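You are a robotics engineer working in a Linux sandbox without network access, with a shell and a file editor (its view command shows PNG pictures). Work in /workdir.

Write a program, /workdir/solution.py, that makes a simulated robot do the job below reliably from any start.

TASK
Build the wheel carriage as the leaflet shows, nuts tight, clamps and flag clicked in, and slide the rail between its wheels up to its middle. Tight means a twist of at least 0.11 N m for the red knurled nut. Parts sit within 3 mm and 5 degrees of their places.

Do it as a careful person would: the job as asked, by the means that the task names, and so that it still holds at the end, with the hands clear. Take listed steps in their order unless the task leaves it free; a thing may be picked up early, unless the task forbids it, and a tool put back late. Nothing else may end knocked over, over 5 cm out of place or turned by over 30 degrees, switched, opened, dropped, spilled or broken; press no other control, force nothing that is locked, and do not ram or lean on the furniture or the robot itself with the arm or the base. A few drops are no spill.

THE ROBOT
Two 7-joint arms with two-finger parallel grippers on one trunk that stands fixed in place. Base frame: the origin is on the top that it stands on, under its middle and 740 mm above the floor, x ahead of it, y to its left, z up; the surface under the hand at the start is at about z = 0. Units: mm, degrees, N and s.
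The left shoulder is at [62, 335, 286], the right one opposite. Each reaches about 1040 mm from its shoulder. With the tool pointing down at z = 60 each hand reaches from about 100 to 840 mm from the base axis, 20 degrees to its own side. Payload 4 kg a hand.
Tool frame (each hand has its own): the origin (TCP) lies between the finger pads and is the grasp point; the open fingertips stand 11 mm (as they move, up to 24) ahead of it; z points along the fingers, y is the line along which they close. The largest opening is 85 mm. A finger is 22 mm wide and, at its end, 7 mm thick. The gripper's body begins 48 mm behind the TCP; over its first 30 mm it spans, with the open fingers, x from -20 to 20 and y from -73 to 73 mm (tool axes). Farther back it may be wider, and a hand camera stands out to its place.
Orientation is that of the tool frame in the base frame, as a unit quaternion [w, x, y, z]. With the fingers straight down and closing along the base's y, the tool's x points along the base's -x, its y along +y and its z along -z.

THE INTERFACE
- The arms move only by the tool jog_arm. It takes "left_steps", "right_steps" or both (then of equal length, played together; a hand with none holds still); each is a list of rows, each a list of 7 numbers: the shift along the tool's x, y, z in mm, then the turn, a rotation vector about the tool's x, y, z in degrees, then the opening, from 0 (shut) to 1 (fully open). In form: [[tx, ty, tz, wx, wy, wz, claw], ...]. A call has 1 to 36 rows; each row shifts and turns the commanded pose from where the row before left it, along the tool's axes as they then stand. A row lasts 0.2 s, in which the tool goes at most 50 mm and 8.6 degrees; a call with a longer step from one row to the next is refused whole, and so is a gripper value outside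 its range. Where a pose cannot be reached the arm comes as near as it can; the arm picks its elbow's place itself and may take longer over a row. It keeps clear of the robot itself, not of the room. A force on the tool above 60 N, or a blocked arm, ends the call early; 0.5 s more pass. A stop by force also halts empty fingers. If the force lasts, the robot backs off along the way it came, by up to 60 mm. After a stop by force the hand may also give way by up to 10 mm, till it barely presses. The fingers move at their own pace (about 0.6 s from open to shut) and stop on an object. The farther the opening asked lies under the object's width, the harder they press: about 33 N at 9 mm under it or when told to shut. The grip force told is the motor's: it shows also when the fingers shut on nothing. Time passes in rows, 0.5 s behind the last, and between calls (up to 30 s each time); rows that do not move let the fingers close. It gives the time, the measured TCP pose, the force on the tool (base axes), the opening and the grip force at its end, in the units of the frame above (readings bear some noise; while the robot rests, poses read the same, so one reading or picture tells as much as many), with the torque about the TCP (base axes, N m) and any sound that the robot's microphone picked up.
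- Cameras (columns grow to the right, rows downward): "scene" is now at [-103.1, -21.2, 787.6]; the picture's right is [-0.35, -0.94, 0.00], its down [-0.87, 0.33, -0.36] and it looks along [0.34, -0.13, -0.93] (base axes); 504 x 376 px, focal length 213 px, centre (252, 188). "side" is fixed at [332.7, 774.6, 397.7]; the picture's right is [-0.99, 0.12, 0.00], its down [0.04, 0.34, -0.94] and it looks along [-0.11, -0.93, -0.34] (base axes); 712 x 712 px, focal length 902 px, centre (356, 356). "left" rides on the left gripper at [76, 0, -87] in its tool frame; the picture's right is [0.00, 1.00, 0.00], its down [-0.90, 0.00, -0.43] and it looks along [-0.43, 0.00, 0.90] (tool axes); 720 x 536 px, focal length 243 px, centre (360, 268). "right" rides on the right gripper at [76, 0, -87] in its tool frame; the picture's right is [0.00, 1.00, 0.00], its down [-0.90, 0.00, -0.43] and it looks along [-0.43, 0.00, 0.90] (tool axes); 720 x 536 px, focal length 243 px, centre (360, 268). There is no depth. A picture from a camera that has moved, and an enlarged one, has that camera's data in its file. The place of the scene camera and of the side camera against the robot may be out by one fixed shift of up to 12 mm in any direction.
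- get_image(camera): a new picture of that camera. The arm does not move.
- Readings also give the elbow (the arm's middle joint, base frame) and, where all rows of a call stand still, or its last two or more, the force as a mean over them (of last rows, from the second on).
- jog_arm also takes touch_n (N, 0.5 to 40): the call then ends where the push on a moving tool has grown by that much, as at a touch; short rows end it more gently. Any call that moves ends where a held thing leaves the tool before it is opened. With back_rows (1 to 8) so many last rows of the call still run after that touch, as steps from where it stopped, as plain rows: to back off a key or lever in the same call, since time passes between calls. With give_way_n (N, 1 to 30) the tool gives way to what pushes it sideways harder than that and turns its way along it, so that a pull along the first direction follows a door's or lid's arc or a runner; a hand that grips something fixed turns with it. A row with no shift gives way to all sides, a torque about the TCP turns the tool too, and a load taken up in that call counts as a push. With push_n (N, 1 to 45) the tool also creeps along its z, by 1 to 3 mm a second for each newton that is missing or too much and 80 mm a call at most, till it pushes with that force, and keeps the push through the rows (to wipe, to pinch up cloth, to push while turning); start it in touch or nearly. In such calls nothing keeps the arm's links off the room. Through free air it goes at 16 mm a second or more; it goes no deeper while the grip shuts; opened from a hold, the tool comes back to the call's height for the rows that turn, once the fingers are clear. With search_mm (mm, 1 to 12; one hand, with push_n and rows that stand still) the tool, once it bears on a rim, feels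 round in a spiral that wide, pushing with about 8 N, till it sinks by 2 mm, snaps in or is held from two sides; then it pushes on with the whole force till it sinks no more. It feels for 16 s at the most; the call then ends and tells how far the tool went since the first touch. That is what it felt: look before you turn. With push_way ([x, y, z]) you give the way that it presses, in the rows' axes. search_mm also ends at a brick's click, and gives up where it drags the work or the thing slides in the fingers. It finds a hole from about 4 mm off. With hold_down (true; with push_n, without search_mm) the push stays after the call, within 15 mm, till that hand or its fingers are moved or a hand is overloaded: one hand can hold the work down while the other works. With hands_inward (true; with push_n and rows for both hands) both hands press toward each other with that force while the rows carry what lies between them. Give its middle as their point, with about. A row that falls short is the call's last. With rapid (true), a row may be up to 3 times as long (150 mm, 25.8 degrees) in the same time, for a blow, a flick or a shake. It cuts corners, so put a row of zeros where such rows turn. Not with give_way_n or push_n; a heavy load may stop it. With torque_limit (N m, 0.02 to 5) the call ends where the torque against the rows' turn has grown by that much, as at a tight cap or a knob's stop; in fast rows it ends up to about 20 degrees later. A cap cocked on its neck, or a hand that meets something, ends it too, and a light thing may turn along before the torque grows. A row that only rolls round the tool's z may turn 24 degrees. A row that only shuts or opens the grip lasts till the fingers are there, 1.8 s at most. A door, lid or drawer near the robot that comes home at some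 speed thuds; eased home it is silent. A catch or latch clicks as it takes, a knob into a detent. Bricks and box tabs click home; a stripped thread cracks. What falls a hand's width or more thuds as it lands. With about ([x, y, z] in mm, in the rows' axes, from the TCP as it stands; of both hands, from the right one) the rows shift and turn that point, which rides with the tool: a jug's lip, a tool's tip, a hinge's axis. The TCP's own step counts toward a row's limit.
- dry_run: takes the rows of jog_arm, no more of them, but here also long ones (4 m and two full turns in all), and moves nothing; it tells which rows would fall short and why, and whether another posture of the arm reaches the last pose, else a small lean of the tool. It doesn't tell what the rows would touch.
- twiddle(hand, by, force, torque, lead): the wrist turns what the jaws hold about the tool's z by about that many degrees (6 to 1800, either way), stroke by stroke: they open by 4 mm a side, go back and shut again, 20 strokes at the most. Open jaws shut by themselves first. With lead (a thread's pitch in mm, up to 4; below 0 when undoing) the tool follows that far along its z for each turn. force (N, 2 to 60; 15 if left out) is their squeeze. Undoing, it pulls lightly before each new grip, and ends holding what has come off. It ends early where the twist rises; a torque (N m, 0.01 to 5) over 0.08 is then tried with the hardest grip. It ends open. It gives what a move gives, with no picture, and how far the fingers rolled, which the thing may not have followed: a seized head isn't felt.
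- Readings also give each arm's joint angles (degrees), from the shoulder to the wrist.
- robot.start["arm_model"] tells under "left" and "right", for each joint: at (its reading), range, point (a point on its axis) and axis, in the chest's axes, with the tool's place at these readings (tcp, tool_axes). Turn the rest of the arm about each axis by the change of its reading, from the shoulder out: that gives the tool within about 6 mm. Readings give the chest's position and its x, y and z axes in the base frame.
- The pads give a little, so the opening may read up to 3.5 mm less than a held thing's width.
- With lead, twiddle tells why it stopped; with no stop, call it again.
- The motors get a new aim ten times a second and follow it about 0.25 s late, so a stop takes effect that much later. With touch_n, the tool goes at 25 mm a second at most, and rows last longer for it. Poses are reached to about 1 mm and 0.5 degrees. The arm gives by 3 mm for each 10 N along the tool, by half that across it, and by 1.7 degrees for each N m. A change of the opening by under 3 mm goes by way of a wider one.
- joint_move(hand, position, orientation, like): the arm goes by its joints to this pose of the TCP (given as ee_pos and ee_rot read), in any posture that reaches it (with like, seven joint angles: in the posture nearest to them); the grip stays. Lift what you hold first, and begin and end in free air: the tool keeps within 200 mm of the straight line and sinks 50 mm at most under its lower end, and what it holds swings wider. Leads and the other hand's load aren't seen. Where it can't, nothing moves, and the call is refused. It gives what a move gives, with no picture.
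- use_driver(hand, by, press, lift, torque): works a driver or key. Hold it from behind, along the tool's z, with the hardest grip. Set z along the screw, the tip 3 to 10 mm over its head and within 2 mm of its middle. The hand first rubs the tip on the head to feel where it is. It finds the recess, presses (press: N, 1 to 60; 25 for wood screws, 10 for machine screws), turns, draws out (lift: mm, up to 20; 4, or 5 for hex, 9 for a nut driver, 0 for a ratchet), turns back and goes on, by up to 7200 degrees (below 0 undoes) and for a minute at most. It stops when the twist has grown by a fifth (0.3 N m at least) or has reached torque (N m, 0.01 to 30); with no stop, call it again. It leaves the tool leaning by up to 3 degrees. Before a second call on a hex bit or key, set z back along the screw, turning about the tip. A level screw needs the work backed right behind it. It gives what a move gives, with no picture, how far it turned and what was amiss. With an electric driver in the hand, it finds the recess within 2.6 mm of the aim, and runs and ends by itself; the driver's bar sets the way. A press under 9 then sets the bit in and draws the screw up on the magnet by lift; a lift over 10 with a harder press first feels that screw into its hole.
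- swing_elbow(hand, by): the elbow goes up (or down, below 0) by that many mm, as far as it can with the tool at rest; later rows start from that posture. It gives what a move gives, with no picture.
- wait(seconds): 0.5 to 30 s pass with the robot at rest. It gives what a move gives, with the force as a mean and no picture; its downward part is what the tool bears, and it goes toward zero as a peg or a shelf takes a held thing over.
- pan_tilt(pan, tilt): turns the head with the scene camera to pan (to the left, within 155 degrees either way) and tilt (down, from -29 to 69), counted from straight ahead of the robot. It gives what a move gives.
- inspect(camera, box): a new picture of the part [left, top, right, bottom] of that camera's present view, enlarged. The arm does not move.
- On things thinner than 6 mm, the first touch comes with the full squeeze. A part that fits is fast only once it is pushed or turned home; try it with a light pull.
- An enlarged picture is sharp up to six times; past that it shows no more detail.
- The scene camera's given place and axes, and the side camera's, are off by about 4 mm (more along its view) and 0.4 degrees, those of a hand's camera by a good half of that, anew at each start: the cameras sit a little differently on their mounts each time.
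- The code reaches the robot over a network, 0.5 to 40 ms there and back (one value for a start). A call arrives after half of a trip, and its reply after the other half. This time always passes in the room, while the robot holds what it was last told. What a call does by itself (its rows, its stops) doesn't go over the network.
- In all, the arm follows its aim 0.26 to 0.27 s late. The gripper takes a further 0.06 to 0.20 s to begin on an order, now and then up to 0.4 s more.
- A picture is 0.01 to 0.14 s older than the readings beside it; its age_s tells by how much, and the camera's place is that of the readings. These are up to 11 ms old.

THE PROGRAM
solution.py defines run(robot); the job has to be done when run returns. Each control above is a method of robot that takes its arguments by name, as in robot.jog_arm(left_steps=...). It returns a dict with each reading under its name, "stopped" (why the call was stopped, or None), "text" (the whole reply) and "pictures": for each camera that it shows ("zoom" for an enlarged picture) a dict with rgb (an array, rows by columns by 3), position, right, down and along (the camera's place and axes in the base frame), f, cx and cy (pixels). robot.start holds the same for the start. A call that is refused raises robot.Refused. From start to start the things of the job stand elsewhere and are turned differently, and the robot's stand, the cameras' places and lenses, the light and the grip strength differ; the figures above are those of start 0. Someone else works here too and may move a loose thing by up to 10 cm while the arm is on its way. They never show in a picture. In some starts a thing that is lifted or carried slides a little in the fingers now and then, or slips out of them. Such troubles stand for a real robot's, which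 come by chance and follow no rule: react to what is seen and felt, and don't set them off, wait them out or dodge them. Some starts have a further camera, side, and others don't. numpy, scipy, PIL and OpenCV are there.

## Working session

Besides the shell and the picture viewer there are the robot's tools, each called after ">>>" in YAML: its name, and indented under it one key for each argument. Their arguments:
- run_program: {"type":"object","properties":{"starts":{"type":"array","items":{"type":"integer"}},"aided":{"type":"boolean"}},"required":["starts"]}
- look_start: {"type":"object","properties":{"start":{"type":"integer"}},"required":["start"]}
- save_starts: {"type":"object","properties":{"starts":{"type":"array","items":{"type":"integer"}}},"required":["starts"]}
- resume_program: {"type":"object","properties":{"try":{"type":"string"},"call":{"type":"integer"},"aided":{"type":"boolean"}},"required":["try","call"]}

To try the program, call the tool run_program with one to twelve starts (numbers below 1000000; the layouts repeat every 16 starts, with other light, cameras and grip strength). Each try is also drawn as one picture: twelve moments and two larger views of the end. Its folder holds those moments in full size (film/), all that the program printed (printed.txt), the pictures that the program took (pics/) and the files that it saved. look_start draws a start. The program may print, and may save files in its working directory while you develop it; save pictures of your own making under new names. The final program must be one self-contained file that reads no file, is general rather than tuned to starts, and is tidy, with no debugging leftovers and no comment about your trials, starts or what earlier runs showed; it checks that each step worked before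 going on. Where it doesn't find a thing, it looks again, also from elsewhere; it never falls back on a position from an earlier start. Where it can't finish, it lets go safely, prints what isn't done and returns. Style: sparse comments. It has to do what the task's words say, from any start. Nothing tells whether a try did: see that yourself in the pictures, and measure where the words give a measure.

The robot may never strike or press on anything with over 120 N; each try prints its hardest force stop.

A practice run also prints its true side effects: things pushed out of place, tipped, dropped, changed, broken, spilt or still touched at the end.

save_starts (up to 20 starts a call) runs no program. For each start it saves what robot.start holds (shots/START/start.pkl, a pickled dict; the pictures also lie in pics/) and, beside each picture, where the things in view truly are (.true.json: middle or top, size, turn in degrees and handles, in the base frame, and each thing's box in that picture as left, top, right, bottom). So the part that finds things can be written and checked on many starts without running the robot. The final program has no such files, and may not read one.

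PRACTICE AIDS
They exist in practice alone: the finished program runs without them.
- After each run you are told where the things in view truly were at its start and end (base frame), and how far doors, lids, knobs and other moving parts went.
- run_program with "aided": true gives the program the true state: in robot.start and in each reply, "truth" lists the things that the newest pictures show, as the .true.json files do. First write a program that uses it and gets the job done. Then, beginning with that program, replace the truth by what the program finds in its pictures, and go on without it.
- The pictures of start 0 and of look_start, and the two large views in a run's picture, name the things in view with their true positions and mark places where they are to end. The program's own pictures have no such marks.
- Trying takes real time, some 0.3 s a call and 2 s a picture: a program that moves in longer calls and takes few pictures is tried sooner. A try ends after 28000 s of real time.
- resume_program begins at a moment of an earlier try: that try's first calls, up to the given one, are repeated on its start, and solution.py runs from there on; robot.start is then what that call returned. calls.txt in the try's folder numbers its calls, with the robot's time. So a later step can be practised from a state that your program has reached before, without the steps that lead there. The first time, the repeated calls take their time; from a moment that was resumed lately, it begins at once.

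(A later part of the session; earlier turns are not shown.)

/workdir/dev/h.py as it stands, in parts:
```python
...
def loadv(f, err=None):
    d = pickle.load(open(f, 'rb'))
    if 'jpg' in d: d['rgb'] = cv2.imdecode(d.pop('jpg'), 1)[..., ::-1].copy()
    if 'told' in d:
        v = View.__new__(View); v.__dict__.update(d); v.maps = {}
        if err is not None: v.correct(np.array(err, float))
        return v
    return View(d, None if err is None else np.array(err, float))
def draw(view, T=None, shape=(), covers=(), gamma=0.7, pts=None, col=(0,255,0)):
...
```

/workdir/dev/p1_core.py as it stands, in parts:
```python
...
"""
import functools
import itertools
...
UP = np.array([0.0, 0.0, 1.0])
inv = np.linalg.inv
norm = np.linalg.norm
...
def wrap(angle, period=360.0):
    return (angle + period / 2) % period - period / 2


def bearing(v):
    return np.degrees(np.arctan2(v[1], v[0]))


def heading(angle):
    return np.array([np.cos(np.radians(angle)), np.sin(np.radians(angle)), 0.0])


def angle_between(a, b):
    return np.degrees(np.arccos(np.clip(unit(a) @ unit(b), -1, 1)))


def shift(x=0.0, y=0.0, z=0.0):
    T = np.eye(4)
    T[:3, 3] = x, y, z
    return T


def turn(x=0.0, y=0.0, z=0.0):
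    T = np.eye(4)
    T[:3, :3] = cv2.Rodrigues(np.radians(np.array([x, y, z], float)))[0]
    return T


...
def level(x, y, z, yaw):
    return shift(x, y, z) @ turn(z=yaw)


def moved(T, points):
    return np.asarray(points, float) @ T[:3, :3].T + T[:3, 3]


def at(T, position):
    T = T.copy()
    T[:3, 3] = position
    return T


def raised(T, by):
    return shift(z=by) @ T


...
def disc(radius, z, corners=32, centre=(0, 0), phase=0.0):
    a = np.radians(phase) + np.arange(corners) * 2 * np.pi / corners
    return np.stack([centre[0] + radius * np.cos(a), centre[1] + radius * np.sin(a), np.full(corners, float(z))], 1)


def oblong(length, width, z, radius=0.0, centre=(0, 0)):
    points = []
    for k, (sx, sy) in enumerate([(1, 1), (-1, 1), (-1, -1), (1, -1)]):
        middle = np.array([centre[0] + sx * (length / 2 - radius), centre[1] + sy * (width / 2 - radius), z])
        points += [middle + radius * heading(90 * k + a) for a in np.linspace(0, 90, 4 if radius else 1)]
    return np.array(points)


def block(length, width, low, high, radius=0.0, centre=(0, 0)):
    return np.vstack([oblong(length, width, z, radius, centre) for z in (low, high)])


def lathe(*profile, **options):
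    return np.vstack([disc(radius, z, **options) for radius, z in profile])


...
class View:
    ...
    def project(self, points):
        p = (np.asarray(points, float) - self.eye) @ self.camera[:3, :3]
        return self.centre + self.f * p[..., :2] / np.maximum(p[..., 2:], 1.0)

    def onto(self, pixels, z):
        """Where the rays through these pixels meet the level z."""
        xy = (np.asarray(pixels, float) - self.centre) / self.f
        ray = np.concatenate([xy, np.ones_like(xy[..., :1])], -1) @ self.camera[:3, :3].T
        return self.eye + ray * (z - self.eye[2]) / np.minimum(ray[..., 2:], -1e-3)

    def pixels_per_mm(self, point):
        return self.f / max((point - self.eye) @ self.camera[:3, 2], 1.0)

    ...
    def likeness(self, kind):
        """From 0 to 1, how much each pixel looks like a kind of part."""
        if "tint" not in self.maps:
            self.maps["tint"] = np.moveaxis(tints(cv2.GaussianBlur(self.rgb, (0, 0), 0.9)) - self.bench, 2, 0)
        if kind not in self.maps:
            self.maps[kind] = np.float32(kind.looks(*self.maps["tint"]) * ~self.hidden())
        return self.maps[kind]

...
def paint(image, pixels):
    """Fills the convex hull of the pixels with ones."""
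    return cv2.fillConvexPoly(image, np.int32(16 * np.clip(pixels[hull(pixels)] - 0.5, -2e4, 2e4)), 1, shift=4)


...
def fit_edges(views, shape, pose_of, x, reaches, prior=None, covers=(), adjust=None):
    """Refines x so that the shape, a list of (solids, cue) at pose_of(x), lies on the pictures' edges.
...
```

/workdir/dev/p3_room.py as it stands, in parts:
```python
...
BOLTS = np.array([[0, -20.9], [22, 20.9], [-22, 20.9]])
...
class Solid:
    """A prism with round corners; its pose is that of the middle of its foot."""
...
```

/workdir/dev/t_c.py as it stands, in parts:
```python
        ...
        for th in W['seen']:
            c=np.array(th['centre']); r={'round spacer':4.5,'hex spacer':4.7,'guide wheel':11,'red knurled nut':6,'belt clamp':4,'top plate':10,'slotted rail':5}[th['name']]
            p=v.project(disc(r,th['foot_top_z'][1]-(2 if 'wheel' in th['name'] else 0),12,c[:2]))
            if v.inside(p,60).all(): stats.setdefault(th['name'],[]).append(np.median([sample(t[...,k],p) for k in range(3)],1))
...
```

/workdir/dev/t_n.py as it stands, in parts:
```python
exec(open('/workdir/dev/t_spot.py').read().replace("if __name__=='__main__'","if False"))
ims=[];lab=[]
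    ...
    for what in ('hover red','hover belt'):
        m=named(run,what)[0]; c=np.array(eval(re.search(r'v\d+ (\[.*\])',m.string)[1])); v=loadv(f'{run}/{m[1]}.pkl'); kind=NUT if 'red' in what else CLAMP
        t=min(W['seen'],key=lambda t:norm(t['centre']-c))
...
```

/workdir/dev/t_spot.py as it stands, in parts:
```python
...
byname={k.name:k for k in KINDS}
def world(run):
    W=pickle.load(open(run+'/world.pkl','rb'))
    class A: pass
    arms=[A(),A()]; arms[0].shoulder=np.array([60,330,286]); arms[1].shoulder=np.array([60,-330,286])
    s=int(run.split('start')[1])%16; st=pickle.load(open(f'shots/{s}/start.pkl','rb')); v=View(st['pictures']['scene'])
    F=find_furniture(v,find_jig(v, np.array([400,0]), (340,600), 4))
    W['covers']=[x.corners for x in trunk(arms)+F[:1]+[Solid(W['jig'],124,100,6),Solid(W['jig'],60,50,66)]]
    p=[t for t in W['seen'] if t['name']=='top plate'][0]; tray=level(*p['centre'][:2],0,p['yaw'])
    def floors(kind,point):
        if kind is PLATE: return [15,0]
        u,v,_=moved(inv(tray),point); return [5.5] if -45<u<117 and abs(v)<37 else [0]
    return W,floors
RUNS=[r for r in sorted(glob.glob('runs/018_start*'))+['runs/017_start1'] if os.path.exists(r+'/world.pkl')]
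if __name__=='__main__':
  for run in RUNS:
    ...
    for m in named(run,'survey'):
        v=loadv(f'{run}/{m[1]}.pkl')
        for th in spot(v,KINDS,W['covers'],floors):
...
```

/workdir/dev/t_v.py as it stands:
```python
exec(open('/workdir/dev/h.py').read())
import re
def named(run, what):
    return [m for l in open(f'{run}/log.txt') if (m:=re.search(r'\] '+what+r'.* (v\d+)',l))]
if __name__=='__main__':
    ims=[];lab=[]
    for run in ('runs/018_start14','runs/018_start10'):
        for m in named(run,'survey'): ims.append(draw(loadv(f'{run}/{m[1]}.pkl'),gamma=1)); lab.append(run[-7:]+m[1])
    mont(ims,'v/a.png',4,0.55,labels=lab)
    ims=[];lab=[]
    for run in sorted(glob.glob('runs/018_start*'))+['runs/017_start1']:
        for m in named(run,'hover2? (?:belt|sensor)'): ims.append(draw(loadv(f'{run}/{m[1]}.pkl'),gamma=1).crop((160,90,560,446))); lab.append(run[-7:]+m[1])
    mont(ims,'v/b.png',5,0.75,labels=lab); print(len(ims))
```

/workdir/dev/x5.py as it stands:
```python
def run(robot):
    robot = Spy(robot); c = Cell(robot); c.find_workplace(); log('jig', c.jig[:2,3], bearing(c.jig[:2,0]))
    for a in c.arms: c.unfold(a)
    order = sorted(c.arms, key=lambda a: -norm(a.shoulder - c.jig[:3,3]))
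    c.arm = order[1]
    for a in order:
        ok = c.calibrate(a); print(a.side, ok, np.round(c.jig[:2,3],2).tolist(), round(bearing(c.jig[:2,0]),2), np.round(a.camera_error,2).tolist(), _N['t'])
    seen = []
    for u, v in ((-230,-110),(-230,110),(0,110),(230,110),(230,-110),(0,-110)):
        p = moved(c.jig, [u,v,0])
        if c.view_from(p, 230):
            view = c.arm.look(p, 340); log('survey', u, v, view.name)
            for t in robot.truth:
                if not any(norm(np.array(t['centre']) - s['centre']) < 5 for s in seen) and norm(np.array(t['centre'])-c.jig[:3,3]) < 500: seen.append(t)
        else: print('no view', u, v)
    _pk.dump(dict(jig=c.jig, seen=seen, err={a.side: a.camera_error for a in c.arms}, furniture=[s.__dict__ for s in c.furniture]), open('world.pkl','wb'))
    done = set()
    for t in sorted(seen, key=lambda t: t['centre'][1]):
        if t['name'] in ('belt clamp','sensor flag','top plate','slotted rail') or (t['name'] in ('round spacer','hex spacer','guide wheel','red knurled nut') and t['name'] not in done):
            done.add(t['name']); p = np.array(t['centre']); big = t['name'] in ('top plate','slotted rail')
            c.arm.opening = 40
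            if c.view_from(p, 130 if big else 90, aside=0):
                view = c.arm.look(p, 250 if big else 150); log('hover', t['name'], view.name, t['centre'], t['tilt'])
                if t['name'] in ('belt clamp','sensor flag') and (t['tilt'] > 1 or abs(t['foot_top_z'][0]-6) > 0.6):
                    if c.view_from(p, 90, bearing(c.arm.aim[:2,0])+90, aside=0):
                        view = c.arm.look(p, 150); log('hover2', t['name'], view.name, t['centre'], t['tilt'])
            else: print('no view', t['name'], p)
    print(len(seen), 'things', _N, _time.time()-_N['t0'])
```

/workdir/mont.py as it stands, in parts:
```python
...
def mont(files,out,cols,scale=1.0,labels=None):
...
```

View /workdir/v/a.png

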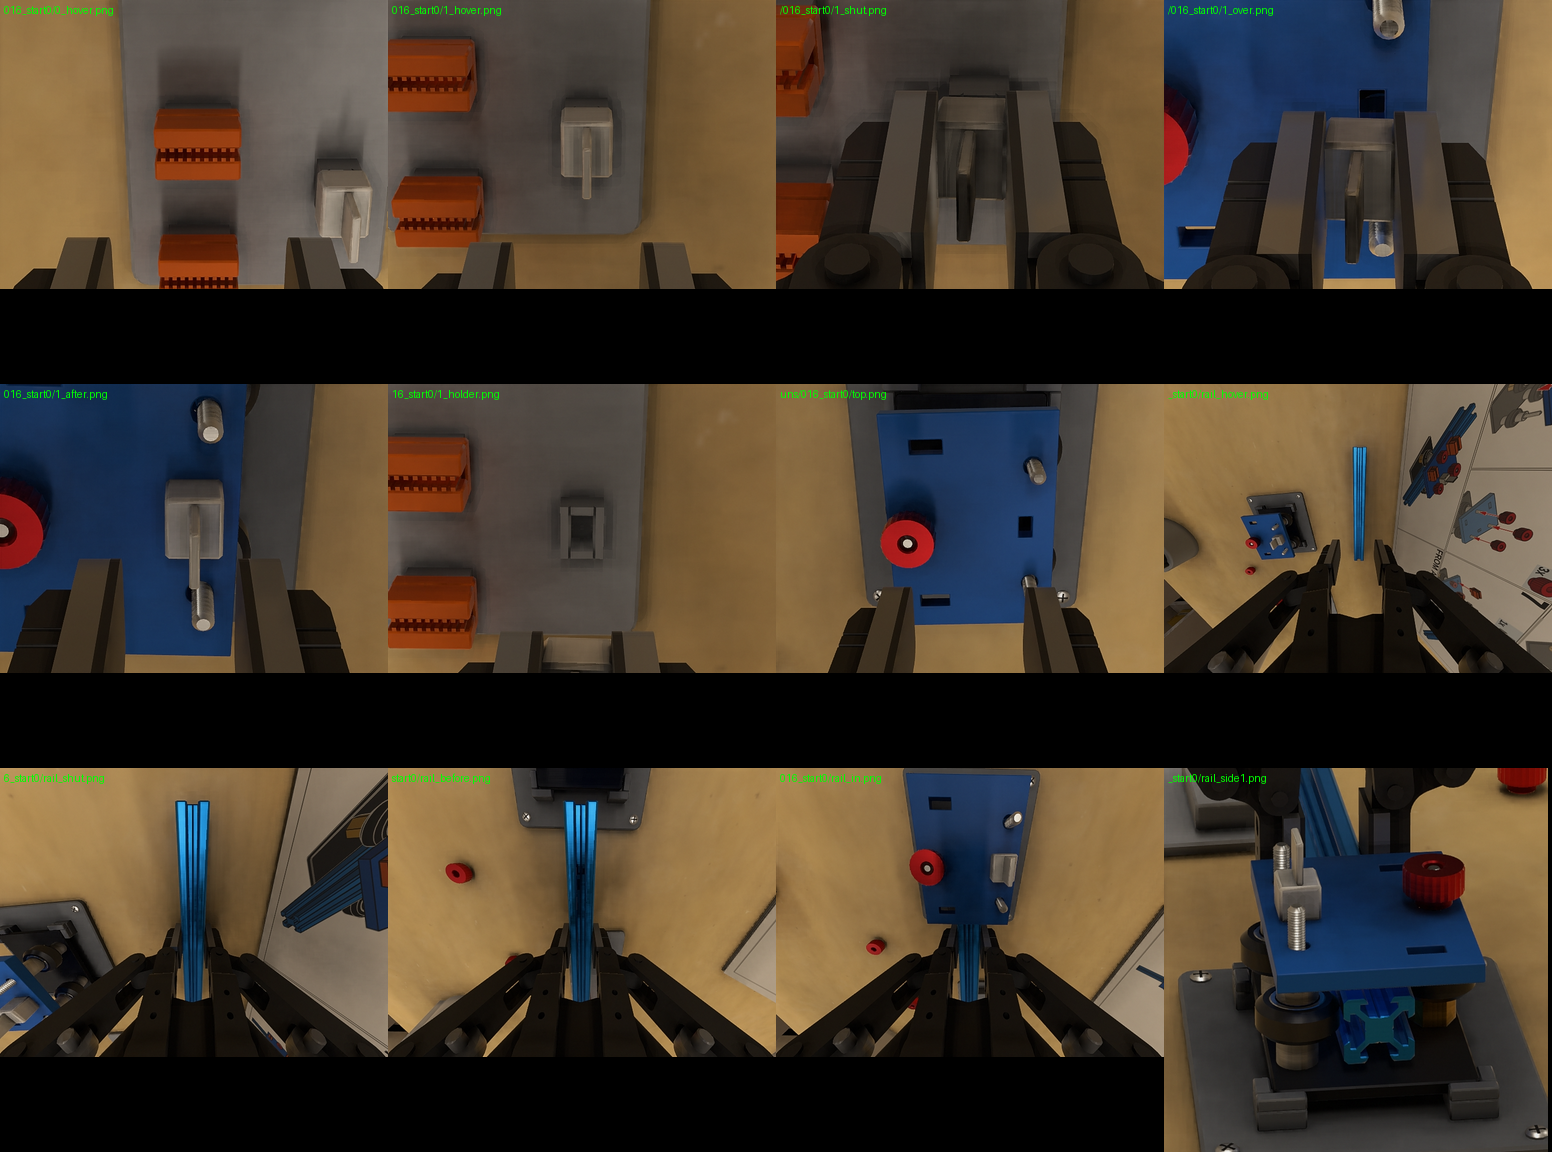

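```bash
cd /workdir; cat > dev/p4_things.py <<'E'

# ---------------------------------------------------------------- the parts

Grip = collections.namedtuple("Grip", "direction width length low high lowest price", defaults=[0.0])


def ramp(x, low, high):
    return np.clip((x - low) / (high - low), 0, 1)


class Kind:
    """A kind of part, in a frame at the middle of its underside.

    solids: convex bodies; cue: what shows their outline; marks: outlines on its top, each with its cue.
    looks: from a pixel's tint against the bench's to its likeness. period: after what turn it is the same; 0 if round.
    grips: pairs of faces that the pads may take, with the lowest place of the fingertips.
    tumbles: the other ways in which it can lie.
    """

    def __init__(self, name, count, solids, cue, looks, period, grips, marks=(), tumbles=()):
        self.name, self.count, self.solids, self.cue, self.looks, self.period = name, count, solids, cue, looks, period
        self.grips, self.marks = grips, list(marks)
        corners = np.vstack(solids)
        self.size = np.ptp(corners, axis=0)
        self.middle = self.size[2] / 2 * UP
        self.radius = norm(corners[:, :2], axis=1).max()
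        self.ring, self.large = period <= 60, self.radius > 30
        self.skin = np.unique(np.round(np.vstack([corners * [t, 1, 1] for t in (1, 0.7, 0.35, 0)]) / 2), axis=0) * 2
        self.rests = [(self.resting(shift()), period)] + [(self.resting(T), 360) for T in tumbles]

    def bottom(self, pose):
        return moved(pose, np.vstack(self.solids))[:, 2].min()

    def resting(self, T):
        T = T @ shift(*-self.middle)
        return raised(T, -self.bottom(T))

    def copies(self, pose):
        """The poses that look the same."""
        return [pose @ turn(z=angle) for angle in range(0, 360, self.period or 15)]


def pale(r, y, light):
    return ramp(-y, 0.08, 0.2) * (abs(r) < 0.35)


def ivory(r, y, light):
    """Lighter or warmer than the grey tray."""
    return ramp(y + 0.25 * np.maximum(light + 0.15, 0), -0.35, -0.3) * ramp(-y, 0.09, 0.15) * ramp(light, -0.9, -0.5) * (abs(r) < 0.3)


def blue(r, y, light):
    return ramp(-r, 0.3, 0.45) * ramp(-y, 0.5, 0.6)


def bore(radius, z):
    return [([disc(radius, z)], "dark")]


SIDE, END, HEAD = turn(y=90), turn(x=90), turn(x=180)
FLAG_SLOT, CLAMP_SLOTS = (0, 18.56), [(29, -14), (-29, -14)]
SLOTS = [oblong(7.9, 4.2, 6, centre=FLAG_SLOT), *(oblong(5.1, 11.1, 6, centre=c) for c in CLAMP_SLOTS)]

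SPACER = Kind("round spacer", 5, [lathe((5.5, 0), (5.8, 0.3), (5.8, 9.7), (5.5, 10))], "grey", pale, 0,
              [Grip(0, 11.7, 4, 0, 10, 1.2)], bore(3.2, 10), [SIDE])
HEX = Kind("hex spacer", 1, [lathe((6.9, 0), (6.9, 9.7), (6.5, 10), corners=6, phase=30)], "brass",
           lambda r, y, light: ramp(y - r, 0.1, 0.2) * (r < 0.3), 60,
           [Grip(90, 12, 7, 0, 10, 1.2), Grip(0, 13.6, 3, 0, 10, 1.2, 8)], bore(3.2, 10), [SIDE])
WHEEL = Kind("guide wheel", 3, [lathe((9.7, 0), (12, 2.3), (12, 7.7), (9.7, 10))], "dark",
             lambda r, y, light: np.maximum(ramp(-light, 0.5, 0.8) * (abs(r) < 0.35), pale(r, y, light)), 0,
             [Grip(0, 24, 4, 2, 8, 1.2)], [([disc(8, 10)], "light")], [SIDE])
NUT = Kind("red knurled nut", 3, [lathe((8.9, 4), (8.9, 11.7), (8.6, 12)), lathe((5, 0), (5, 4))], "red",
           lambda r, y, light: ramp(r, 0.3, 0.5) * (y < -0.1), 0, [Grip(0, 18, 4, 4, 12, 2.5)], bore(3.1, 12), [SIDE, HEAD])
CLAMP = Kind("belt clamp", 2, [block(13, 20, 6, 20, 0.6), block(4.6, 10.6, 0, 6)], "red",
             lambda r, y, light: ramp(r, 0.25, 0.4) * (y > -0.05), 180,
             [Grip(a, width, length, 6, 20, lowest) for a, width, length in ((0, 20, 13), (90, 13, 20)) for lowest in (9, 13.5)],
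             [([oblong(3.6, 18, 20)], "dark")], [SIDE, END, HEAD])
FLAG = Kind("sensor flag", 1, [block(14, 12, 6, 17, 0.6), block(12, 2, 17, 30), block(7.4, 3.7, 0, 6)], None, ivory, 180,
            [Grip(0, 12, 14, 6, 17, 8.5), Grip(90, 14, 12, 6, 17, 8.5)], tumbles=[SIDE, END])
PLATE = Kind("top plate", 1, [block(80, 58, 0, 6, 1)], "blue", blue, 360, [Grip(a, 58, 18, 0, 6, -5) for a in (0, 180)],
             [([*(disc(3.14, 6, centre=b) for b in BOLTS), *SLOTS], "dark")])
RAIL = Kind("slotted rail", 1, [block(200, 20, 0, 20, 1)], "blue", blue, 180, [Grip(0, 20, 18, 0, 20, 2)])
KINDS = [RAIL, PLATE, WHEEL, NUT, CLAMP, HEX, FLAG, SPACER]


class Thing:
    """A loose part. While it is held, hold is the tool's pose in its frame."""

    def __init__(self, kind, pose, score=0.0):
        self.kind, self.pose, self.score, self.hold = kind, pose, score, None

    @property
    def middle(self):
        return moved(self.pose, self.kind.middle)

    @property
    def tilt(self):
        return angle_between(self.pose[:3, 2], UP)

    @property
    def bodies(self):
        return [moved(self.pose, solid) for solid in self.kind.solids]

    @property
    def solid(self):
        size = self.kind.size
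        return Solid(self.pose, *size, radius=min(size[:2]) / 2 * self.kind.ring, berth=0.5)


def match(view, kind, near, floors, reach):
    """Scores the ways in which a part could rest within reach of a point. Gives unlike (score, pose), the best first."""
    extent = norm(kind.size)
    per_mm = min(45 / extent + 0.5, view.pixels_per_mm(near))
    shrink = per_mm / view.pixels_per_mm(near)
    half, slack, rim = int(0.8 * extent * per_mm) + 6, int(reach * per_mm) + 1, 2 * int(1.5 * per_mm + 0.5) + 1
    corner = view.project(near) * shrink - half - slack
    window = cv2.warpAffine(cv2.GaussianBlur(view.likeness(kind), (0, 0), 0.4 / shrink),
                            np.c_[shrink * np.eye(2), (shrink - 1) / 2 - corner], (2 * (half + slack),) * 2)
    if kind.ring:
        window = cv2.morphologyEx(window, cv2.MORPH_CLOSE, cv2.getStructuringElement(cv2.MORPH_ELLIPSE, (int(4 * per_mm) * 2 + 1,) * 2))
    found = []
    for floor, (number, (rest, period)) in itertools.product(floors, enumerate(kind.rests)):
        height = floor + moved(rest, kind.middle)[2]
        start = view.onto(view.project(near), height)
        for yaw in np.arange(0, period or 1, min(12, 400 / extent)):
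            T = level(*start[:2], floor, yaw) @ rest
            inner = np.zeros((2 * half,) * 2, np.float32)
            for solid in kind.solids:
                paint(inner, view.project(moved(T, solid)) * shrink - corner - slack)
            ring = cv2.dilate(inner, np.ones((rim, rim))) - inner
            _, score, _, cell = cv2.minMaxLoc(cv2.matchTemplate(window, inner / inner.sum() - 0.7 * ring / ring.sum(), cv2.TM_CCORR))
            there = view.onto(view.project(start) + (np.array(cell) - slack) / shrink, height)
            found.append((score + 0.08 * (number == 0), shift(*there - start) @ T, number, yaw, period or 1))
    best = []
    for one in sorted(found, key=lambda one: -one[0]):
        alike = [other for other in best if other[2] == one[2]]
        if len(alike) < 2 and all(abs(wrap(one[3] - other[3], one[4])) > 40 for other in alike):
            best.append(one)
    return [one[:2] for one in best if one[0] > best[0][0] - 0.2]


def spot(view, kinds, covers, floors):
    """The parts that a picture shows whole. floors(kind, point) gives the levels on which one may rest."""
    hidden, found = view.hidden(covers), []
    hidden[[0, -1]] = hidden[:, [0, -1]] = True
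    for kind in kinds:
        mask = np.uint8(view.likeness(kind) > 0.5)
        mask = cv2.morphologyEx(mask, cv2.MORPH_OPEN, np.ones((3, 3) if kind is not FLAG else (5, 5)))
        mask = cv2.morphologyEx(mask, cv2.MORPH_CLOSE, np.ones((7, 7)))
        for contour in cv2.findContours(mask, cv2.RETR_EXTERNAL, cv2.CHAIN_APPROX_NONE)[0]:
            rim = contour[:, 0]
            near = np.r_[cv2.minAreaRect(np.float32(view.onto(rim + 0.5, kind.middle[2])[:, :2]))[0], kind.middle[2]]
            area = cv2.contourArea(contour) / view.pixels_per_mm(near) ** 2 / np.prod(np.sort(kind.size)[1:])
            if 0.2 < area < 3 and hidden[rim[:, 1], rim[:, 0]].mean() < 0.03 and norm(near - view.eye) < 600:
                ways = match(view, kind, near, floors(kind, near), 6)
                score, pose = max(ways, key=lambda way: way[0] + 0.2 * (kind.ring and way[1][2, 2] > 0.9))
                if score > (0.7 if kind.large else 0.55):
                    found.append(Thing(kind, pose, score + 0.3 * (kind is WHEEL and score > 0.75) - 0.1 * (kind is FLAG)))
    return found


def refine(views, kind, pose, doubt, axes=None, reaches=(2.5, 1.2, 0.5), covers=()):
    """Fits a part's pose to the pictures. doubt: how far it may be out along and about the given axes."""
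    frame = at(shift() if axes is None else axes, moved(pose, kind.middle))
    free, rest = np.flatnonzero(doubt), inv(frame) @ pose

    def pose_of(x):
        step = np.zeros(6)
        step[free] = x
        return frame @ shift(*step[:3]) @ turn(*step[3:]) @ rest

    shape = [(kind.solids, kind.cue)] + kind.marks * all(faces(view, pose) for view in views)
    x, share = fit_edges(views, shape, pose_of, np.zeros(len(free)), reaches, lambda x: 0.4 * x / np.array(doubt)[free], covers)
    return share, pose_of(x)


def faces(view, pose):
    return angle_between(view.eye - pose[:3, 3], pose[:3, 2]) < 65


def in_and_round(view, image, pose, solids):
    """The means of a map of the picture inside some bodies and just outside them."""
    inner, shown = np.zeros(image.shape, np.uint8), ~view.hidden()
    for solid in solids:
        paint(inner, view.project(moved(pose, solid)))
    rim = 2 * int(1.5 * view.pixels_per_mm(pose[:3, 3]) + 0.5) + 1
    outer = cv2.dilate(inner, np.ones((rim, rim))) > inner
    return [image[part & shown].sum() / max((part & shown).sum(), 30) for part in (inner > 0, outer)]


def presence(view, kind, pose):
    """From 0 to 1, how well the picture shows the part at this pose."""
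    inside, outside = in_and_round(view, view.likeness(kind), pose, kind.solids)
    return inside - 0.7 * outside


def marked(view, kind, pose):
    """How clearly the marks on the part's top stand out."""
    return sum(np.clip(np.subtract(*in_and_round(view, view.cue(cue), pose, solids)), 0, 0.3)
               for solids, cue in kind.marks if faces(view, pose))


def locate(views, kind, near, floors, reach=12):
    """A part near a point, or None. With several views it may lie askew and at any height."""
    loose, fits = len(views) > 1, []
    for view in views:
        for score, pose in match(view, kind, near, floors, reach):
            if score > 0.4:
                spins = kind.period or abs(pose[2, 2]) < 0.5
                doubt = [3, 3, 4 * loose, 3 * loose, 3 * loose, 10 * bool(spins)]
                share, pose = refine(views, kind, pose, doubt, reaches=(3 + kind.radius / 30, 2, 1, 0.5))
                score = np.mean([presence(other, kind, pose) + marked(other, kind, pose) for other in views])
                fits.append(Thing(kind, pose, score + 0.5 * share))
    return max((fit for fit in fits if fit.score > 0.65), key=lambda fit: fit.score, default=None)
E
sed -i 's/^import functools/import collections\nimport functools/' dev/p1_core.py
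cat > dev/t_loc.py <<'E'
exec(open('/workdir/dev/t_spot.py').read().replace("if __name__=='__main__'","if False"))
ims=[];lab=[];res={}
for run in RUNS:
    W,floors=world(run); L=named(run,'hover')
    for i,m in enumerate(L):
        line=m.string
        if 'hover2' in line: continue
        name=re.search(r'hover (.*) v\d',line)[1]; c=np.array(eval(re.search(r'v\d+ (\[.*\])',line)[1])); kind=byname[name]
        views=[loadv(f'{run}/{m[1]}.pkl')]
        if i+1<len(L) and 'hover2' in L[i+1].string: views.append(loadv(f'{run}/{L[i+1][1]}.pkl'))
        t0=time.time(); th=locate(views,kind,c+[3,-4,0],floors(kind,c)); t=min(W['seen'],key=lambda t:norm(t['centre']-c))
        if th is None: print(run,name,'NONE'); continue
        pose=th.pose; dy=wrap(bearing(pose[:2,0])-t['yaw'],kind.period) if kind.period and t['tilt']<20 else 0
        res.setdefault(name,[]).append(f"{th.score:.2f}/{norm((th.middle-c)[:2]):.1f}/{th.middle[2]-c[2]:.0f}/y{dy:.0f}/t{th.tilt-t['tilt']:.0f}/{time.time()-t0:.1f}s")
        if len(views)>1 or th.score<.9:
            v=views[0]; p=v.project(th.middle).astype(int); h=int(min(norm(kind.size)*v.pixels_per_mm(th.middle)*.7,260))
            ims.append(draw(v,pose,[(kind.solids,0)]+kind.marks,gamma=.8).crop((p[0]-h,p[1]-h,p[0]+h,p[1]+h)).resize((200,200))); lab.append(run[-3:]+f' {th.score:.2f}')
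for k,x in res.items(): print(k,' '.join(x))
mont(ims,'v/a.png',7,1,labels=lab)
E
python dev/t_loc.py
```

```text
red knurled nut 1.30/0.1/0/y0/t0/0.3s 1.26/0.6/0/y0/t0/0.2s 1.31/0.3/0/y0/t0/0.2s 1.17/2.4/0/y0/t180/0.2s 1.27/1.9/0/y0/t180/0.2s 1.44/0.3/0/y0/t0/0.2s 1.25/1.2/0/y0/t0/0.2s 1.24/0.9/0/y0/t0/0.2s
belt clamp 1.50/0.3/-0/y1/t0/0.4s 1.47/0.6/-0/y1/t0/0.3s 1.24/0.9/-0/y0/t3/1.1s 1.54/1.0/-0/y-0/t0/0.3s 1.21/0.1/-1/y0/t-85/1.1s 1.49/0.4/-0/y0/t0/0.3s 1.49/0.2/-1/y1/t1/1.2s 1.43/0.8/-1/y2/t0/0.3s 1.48/1.2/-0/y0/t0/0.3s 1.51/1.1/-0/y0/t0/0.3s 1.62/0.9/-0/y-1/t0/0.3s 1.59/0.6/-0/y-0/t0/0.3s 1.47/1.2/-0/y0/t0/0.5s 1.46/1.3/-0/y0/t0/0.4s 1.51/1.2/0/y-1/t-2/0.9s 1.51/0.7/-0/y-0/t0/0.3s
round spacer 1.13/0.8/0/y0/t0/0.1s 1.37/1.1/0/y0/t0/0.1s 1.37/0.8/0/y0/t0/0.1s 1.47/1.2/0/y0/t0/0.2s 1.46/0.8/0/y0/t0/0.1s 1.33/0.6/0/y0/t0/0.2s 1.44/1.1/0/y0/t0/0.1s 1.39/1.0/0/y0/t0/0.2s
top plate 1.58/0.9/0/y0/t0/0.3s 1.50/1.1/0/y0/t0/0.3s 1.58/0.5/0/y0/t0/0.4s 1.46/0.9/0/y0/t0/0.4s 1.57/1.3/0/y0/t0/0.3s 1.56/0.5/0/y-1/t0/0.4s 1.58/0.5/0/y-0/t0/0.4s 1.57/0.7/0/y-0/t0/0.4s
guide wheel 1.71/0.6/0/y0/t0/0.1s 1.64/0.5/0/y0/t0/0.1s 1.54/0.4/-0/y0/t0/0.2s 1.55/0.8/-0/y0/t0/0.1s 1.64/0.5/-0/y0/t0/0.1s 1.42/0.3/0/y0/t0/0.1s 1.72/1.0/0/y0/t0/0.1s 1.62/1.5/0/y0/t0/0.1s
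slotted rail 0.91/0.6/-0/y-1/t0/0.2s 1.06/0.3/-0/y0/t0/0.2s 0.91/0.4/-0/y-1/t0/0.3s 1.18/0.3/-0/y-0/t0/0.3s 1.06/0.5/0/y0/t0/0.2s 1.14/0.5/-0/y0/t0/0.3s 0.91/1.2/0/y-0/t0/0.2s 0.96/1.1/-0/y-0/t0/0.2s
hex spacer 1.60/0.2/0/y0/t0/0.1s 1.58/0.9/0/y-2/t0/0.1s 1.58/1.8/0/y2/t0/0.2s 1.62/0.8/0/y0/t0/0.2s 1.53/0.9/0/y2/t0/0.1s 1.48/0.5/0/y1/t0/0.1s 1.59/1.3/0/y-1/t0/0.2s 1.51/0.9/0/y1/t0/0.1s
```

```bash
cd /workdir; cat > dev/t_n.py <<'E'
exec(open('/workdir/dev/t_spot.py').read().replace("if __name__=='__main__'","if False"))
ims=[];lab=[]
for run,what,n in (('runs/018_start11','hover2? belt',2),('runs/018_start14','hover red',1)):
    W,floors=world(run); L=named(run,what)
    if n==2: i=[k for k,m in enumerate(L) if 'hover2' in m.string][0]; L=L[i-1:i+1]
    m=L[0]; c=np.array(eval(re.search(r'v\d+ (\[.*\])',m.string)[1])); views=[loadv(f'{run}/{m[1]}.pkl') for m in L[:n]]; kind=NUT if n==1 else CLAMP
    loose=n>1
    for score,pose in match(views[0],kind,c,[0],12):
        share,pose=refine(views,kind,pose,[3,3,4*loose,3*loose,3*loose,10*loose],reaches=(3.4,2,1,.5))
        t=f"{score:.2f} s{share:.2f} p{np.mean([presence(v,kind,pose) for v in views]):.2f} m{np.mean([marked(v,kind,pose) for v in views]):.2f} t{Thing(kind,pose).tilt:.0f}"
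        v=views[-1]; p=v.project(c).astype(int); h=int(norm(kind.size)*v.pixels_per_mm(c)*.7)
        ims.append(draw(v,pose,[(kind.solids,0)]+kind.marks,gamma=.8).crop((p[0]-h,p[1]-h,p[0]+h,p[1]+h)).resize((220,220),Image.LANCZOS)); lab.append(t)
mont(ims,'v/a.png',6,1,labels=lab); print(*lab,sep='\n')
E
python dev/t_n.py
```

```text
0.88 s0.63 p0.92 m0.00 t93
0.88 s0.41 p0.75 m0.02 t5
0.82 s0.76 p0.86 m0.00 t178
0.82 s0.76 p0.86 m0.00 t178
0.78 s0.16 p0.61 m0.01 t3
0.78 s0.27 p0.70 m0.00 t87
0.78 s0.21 p0.74 m0.00 t88
0.77 s0.28 p0.72 m0.00 t93
0.77 s0.63 p0.78 m0.00 t90
0.77 s0.43 p0.71 m0.00 t90
0.74 s0.23 p0.67 m0.30 t0
0.69 s0.74 p0.70 m0.00 t180
0.69 s0.74 p0.70 m0.00 t180
```

View /workdir/v/a.png

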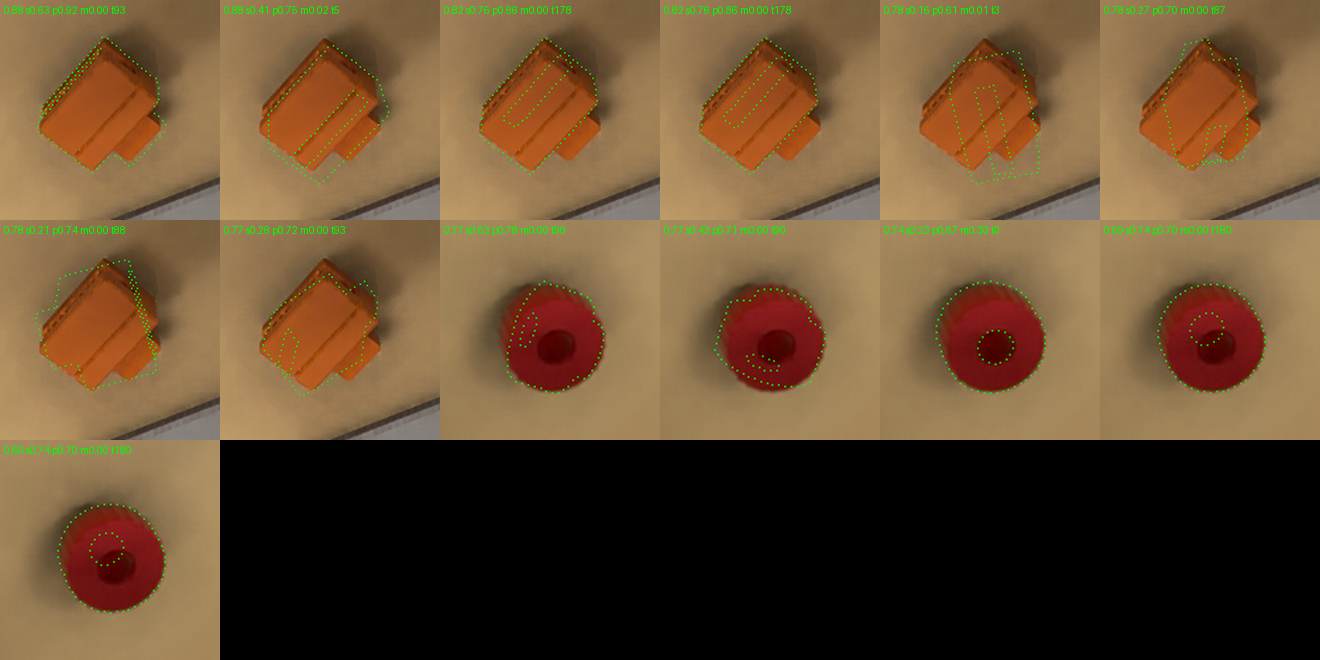

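```bash
cd /workdir; cat > dev/t_n.py <<'E'
exec(open('/workdir/dev/t_spot.py').read().replace("if __name__=='__main__'","if False"))
data={'red':[], 'belt':[], 'slot':[]}
for run in RUNS:
    W,floors=world(run)
    for what in data:
        for m in named(run,'hover '+what):
            c=np.array(eval(re.search(r'v\d+ (\[.*\])',m.string)[1])); t=min(W['seen'],key=lambda t:norm(t['centre']-c))
            if t['tilt']<3: data[what].append((loadv(f'{run}/{m[1]}.pkl'),c,t['yaw']))
            else: print(run,{k:t[k] for k in ('centre','tilt','foot_top_z')})
def test(kind,what):
    r=[refine([v],kind,level(*c[:2],c[2]-kind.middle[2],y),[3,3,0,0,0,10*bool(kind.period)]) for v,c,y in data[what]]
    return round(np.mean([x[0] for x in r]),2), round(min(x[0] for x in r),2), round(np.mean([norm(x[1][:2,3]-d[1][:2]) for x,d in zip(r,data[what])]),2)
for r in (8.6,8.75,8.9):
    for lo in (4,5,6):
        for b in (3.1,2.9):
            NUT.solids[0]=lathe((r,lo),(r,12)); NUT.marks=bore(b,12); print(r,lo,b,test(NUT,'red'),end=' | ')
    print()
for w,wt,lo in ((13,13,6),(13,12,6),(14,12,6),(14,13,6),(12,12,6),(12.5,12.5,6)):
    CLAMP.solids[0]=np.vstack([oblong(w,20,6,.4),oblong(w,20,11,.4),oblong(wt,20,20,.4)]); print(w,wt,test(CLAMP,'belt'),end=' | ')
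print()
for w,c in ((20,0),(20,1),(19.5,0),(20,1.5)):
    RAIL.solids[0]=np.vstack([oblong(200,w-2*c,0),oblong(200,w,c),oblong(200,w,20-c),oblong(200,w-2*c,20)])
    for cue in ('blue','grey','dark',None): RAIL.cue=cue; print(w,c,cue,test(RAIL,'slot'),end=' | ')
    print()
E
python dev/t_n.py
```

```text
runs/018_start11 {'centre': [287.0, -253.0, 7.0], 'tilt': 90, 'foot_top_z': [0.0, 13.0]}
runs/018_start12 {'centre': [581.0, -345.0, 10.0], 'tilt': 90, 'foot_top_z': [0.0, 20.0]}
runs/017_start1 {'centre': [337.0, -163.0, 15.0], 'tilt': 9, 'foot_top_z': [4.0, 27.0]}
8.6 4 3.1 (np.float64(0.91), np.float64(0.84), np.float64(0.56)) | 8.6 4 2.9 (np.float64(0.78), np.float64(0.69), np.float64(0.56)) | 8.6 5 3.1 (np.float64(0.91), np.float64(0.87), np.float64(0.51)) | 8.6 5 2.9 (np.float64(0.84), np.float64(0.79), np.float64(0.5)) | 8.6 6 3.1 (np.float64(0.78), np.float64(0.66), np.float64(0.53)) | 8.6 6 2.9 (np.float64(0.73), np.float64(0.61), np.float64(0.52)) | 
8.75 4 3.1 (np.float64(0.75), np.float64(0.49), np.float64(0.51)) | 8.75 4 2.9 (np.float64(0.64), np.float64(0.45), np.float64(0.49)) | 8.75 5 3.1 (np.float64(0.84), np.float64(0.67), np.float64(0.49)) | 8.75 5 2.9 (np.float64(0.81), np.float64(0.68), np.float64(0.48)) | 8.75 6 3.1 (np.float64(0.84), np.float64(0.75), np.float64(0.51)) | 8.75 6 2.9 (np.float64(0.82), np.float64(0.74), np.float64(0.5)) | 
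8.9 4 3.1 (np.float64(0.51), np.float64(0.37), np.float64(0.45)) | 8.9 4 2.9 (np.float64(0.46), np.float64(0.23), np.float64(0.36)) | 8.9 5 3.1 (np.float64(0.67), np.float64(0.43), np.float64(0.48)) | 8.9 5 2.9 (np.float64(0.64), np.float64(0.49), np.float64(0.42)) | 8.9 6 3.1 (np.float64(0.76), np.float64(0.57), np.float64(0.47)) | 8.9 6 2.9 (np.float64(0.75), np.float64(0.57), np.float64(0.46)) | 
13 13 (np.float64(0.66), np.float64(0.56), np.float64(0.68)) | 13 12 (np.float64(0.68), np.float64(0.58), np.float64(0.76)) | 14 12 (np.float64(0.59), np.float64(0.45), np.float64(0.84)) | 14 13 (np.float64(0.5), np.float64(0.42), np.float64(0.67)) | 12 12 (np.float64(0.56), np.float64(0.48), np.float64(0.66)) | 12.5 12.5 (np.float64(0.72), np.float64(0.62), np.float64(0.66)) | 
20 0 blue (np.float64(0.46), np.float64(0.32), np.float64(0.66)) | 20 0 grey (np.float64(0.48), np.float64(0.44), np.float64(0.71)) | 20 0 dark (np.float64(0.59), np.float64(0.48), np.float64(0.62)) | 20 0 None (np.float64(0.47), np.float64(0.37), np.float64(0.67)) | 
20 1 blue (np.float64(0.48), np.float64(0.38), np.float64(0.59)) | 20 1 grey (np.float64(0.49), np.float64(0.47), np.float64(0.63)) | 20 1 dark (np.float64(0.79), np.float64(0.52), np.float64(0.69)) | 20 1 None (np.float64(0.48), np.float64(0.43), np.float64(0.6)) | 
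19.5 0 blue (np.float64(0.53), np.float64(0.42), np.float64(0.59)) | 19.5 0 grey (np.float64(0.49), np.float64(0.46), np.float64(0.63)) | 19.5 0 dark (np.float64(0.66), np.float64(0.5), np.float64(0.7)) | 19.5 0 None (np.float64(0.49), np.float64(0.47), np.float64(0.61)) | 
20 1.5 blue (np.float64(0.49), np.float64(0.46), np.float64(0.6)) | 20 1.5 grey (np.float64(0.49), np.float64(0.44), np.float64(0.63)) | 20 1.5 dark (np.float64(0.86), np.float64(0.53), np.float64(0.7)) | 20 1.5 None (np.float64(0.5), np.float64(0.47), np.float64(0.62)) | 
```

```bash
cd /workdir; python - <<'E'
s=open('dev/p4_things.py').read()
def rep(a,b):
    global s
    assert s.count(a)==1,(a,s.count(a)); s=s.replace(a,b)
rep("marks: outlines on its top, each with its cue.","marks: outlines on its faces, as (normal, outlines, cue).")
rep('''def bore(radius, z):
    return [([disc(radius, z)], "dark")]
''','''def on_both_ends(radius, height, cue):
    return [(UP, [disc(radius, height)], cue), (-UP, [disc(radius, 0)], cue)]
''')
rep('bore(3.2, 10), [SIDE])\nHEX','on_both_ends(3.2, 10, "dark"), [SIDE])\nHEX')
rep('bore(3.2, 10), [SIDE])','on_both_ends(3.2, 10, "dark"), [SIDE])')
rep('[([disc(8, 10)], "light")], [SIDE])','on_both_ends(8, 10, "light"), [SIDE])')
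rep('lathe((8.9, 4), (8.9, 11.7), (8.6, 12)), lathe((5, 0), (5, 4))','lathe((8.65, 4.5), (8.65, 12)), lathe((5, 0), (5, 4.5))')
rep('0, [Grip(0, 18, 4, 4, 12, 2.5)], bore(3.1, 12), [SIDE, HEAD])','0,\n           [Grip(0, 18, 4, 4, 12, 2.5)], on_both_ends(3.1, 12, "dark"), [SIDE, HEAD])')
rep('block(13, 20, 6, 20, 0.6)','block(12.6, 20, 6, 20, 0.4)')
rep('[([oblong(3.6, 18, 20)], "dark")], [SIDE, END, HEAD])','[(UP, [oblong(3.6, 18, 20)], "dark"), *((heading(a), [moved(turn(z=a - 90), GROOVE)], "dark") for a in (90, -90))],\n             [SIDE, END, HEAD])')
rep('[([*(disc(3.14','[(UP, [*(disc(3.14')
rep('for c in CLAMP_SLOTS)]\n','for c in CLAMP_SLOTS)]\nGROOVE = np.array([[-1.6, 10, 11], [1.6, 10, 11], [1.6, 10, 19], [-1.6, 10, 19]])\n')
rep('[block(200, 20, 0, 20, 1)], "blue", blue','[np.vstack([block(200, 17, 0, 20), block(200, 20, 1.5, 18.5)])], "dark", blue')
rep('kind.marks * all(faces(view, pose) for view in views)','facing(views, kind, pose)')
rep('''def faces(view, pose):
    return angle_between(view.eye - pose[:3, 3], pose[:3, 2]) < 65
''','''def facing(views, kind, pose):
    """The marks that all the cameras see."""
    return [(outlines, cue) for normal, outlines, cue in kind.marks
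            if all(angle_between(view.eye - pose[:3, 3], pose[:3, :3] @ normal) < 55 for view in views)]
''')
rep('''the marks on the part's top stand out."""
    return sum(np.clip(np.subtract(*in_and_round(view, view.cue(cue), pose, solids)), 0, 0.3)
               for solids, cue in kind.marks if faces(view, pose))''','''the part's marks stand out."""
    return max((np.clip(np.subtract(*in_and_round(view, view.cue(cue), pose, outlines)), 0, 0.3)
                for outlines, cue in facing([view], kind, pose)), default=0.0)''')
rep('score + 0.5 * share))','score + 0.5 * share + 0.05 * pose[2, 2]))')
open('dev/p4_things.py','w').write(s)
E
sed -i 's/+kind.marks,gamma/+facing([v],kind,pose),gamma/' dev/t_loc.py; python dev/t_loc.py | cut -c1-520
```

```text
red knurled nut 1.53/0.4/0/y0/t0/0.3s 1.49/0.6/0/y0/t0/0.2s 1.54/0.2/0/y0/t0/0.3s 1.48/0.7/-0/y0/t0/0.3s 1.62/0.1/0/y0/t0/0.2s 1.66/0.4/0/y0/t0/0.2s 1.52/1.0/0/y0/t0/0.2s 1.54/1.0/0/y0/t0/0.2s
belt clamp 1.58/0.4/-0/y-0/t0/0.4s 1.57/0.5/-0/y-0/t0/0.4s 1.24/0.8/-0/y0/t3/1.5s 1.56/1.0/-0/y-1/t0/0.3s 1.49/0.7/0/y0/t-1/1.6s 1.59/0.4/-0/y-1/t0/0.3s 1.56/0.1/-0/y1/t2/1.3s 1.51/0.9/-1/y1/t0/0.4s 1.65/1.0/-0/y0/t0/0.3s 1.63/1.0/-0/y0/t0/0.3s 1.71/0.9/-0/y-1/t0/0.3s 1.68/0.6/-0/y-1/t0/0.3s 1.59/1.2/-0/y-1/t0/0.3s 1.57/1.4/-0/y-1/t0/0.3s 1.55/1.3/1/y-2/t-2/0.9s 1.60/0.7/-0/y-0/t0/0.4s
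round spacer 1.18/0.8/0/y0/t0/0.2s 1.42/1.1/0/y0/t0/0.2s 1.42/0.8/0/y0/t0/0.2s 1.52/1.2/0/y0/t0/0.1s 1.51/0.8/0/y0/t0/0.1s 1.38/0.6/0/y0/t0/0.1s 1.49/1.1/0/y0/t0/0.1s 1.44/1.0/0/y0/t0/0.1s
top plate 1.63/0.9/0/y0/t0/0.4s 1.55/1.1/0/y0/t0/0.4s 1.63/0.5/0/y0/t0/0.5s 1.51/0.9/0/y0/t0/0.5s 1.62/1.3/0/y0/t0/0.5s 1.61/0.5/0/y-1/t0/0.4s 1.63/0.5/0/y-0/t0/0.4s 1.62/0.7/0/y-0/t0/0.4s
guide wheel 1.76/0.6/0/y0/t0/0.1s 1.69/0.5/0/y0/t0/0.1s 1.59/0.4/-0/y0/t0/0.2s 1.60/0.8/-0/y0/t0/0.2s 1.69/0.5/-0/y0/t0/0.1s 1.47/0.3/0/y0/t0/0.1s 1.77/1.0/0/y0/t0/0.1s 1.67/1.5/0/y0/t0/0.1s
slotted rail 0.85/2.3/-0/y1/t0/0.3s 0.87/1.2/-0/y1/t0/0.3s 0.98/0.2/-0/y0/t0/0.3s 1.43/0.5/-0/y-0/t0/0.3s 1.41/0.4/0/y-0/t0/0.3s 1.44/0.4/-0/y-0/t0/0.3s 1.37/1.2/0/y-0/t0/0.3s 1.43/0.8/-0/y0/t0/0.2s
hex spacer 1.65/0.2/0/y0/t0/0.2s 1.63/0.9/0/y-2/t0/0.2s 1.63/1.8/0/y2/t0/0.2s 1.67/0.8/0/y0/t0/0.2s 1.58/0.9/0/y2/t0/0.1s 1.53/0.5/0/y1/t0/0.1s 1.64/1.3/0/y-1/t0/0.2s 1.56/0.9/0/y1/t0/0.1s
```

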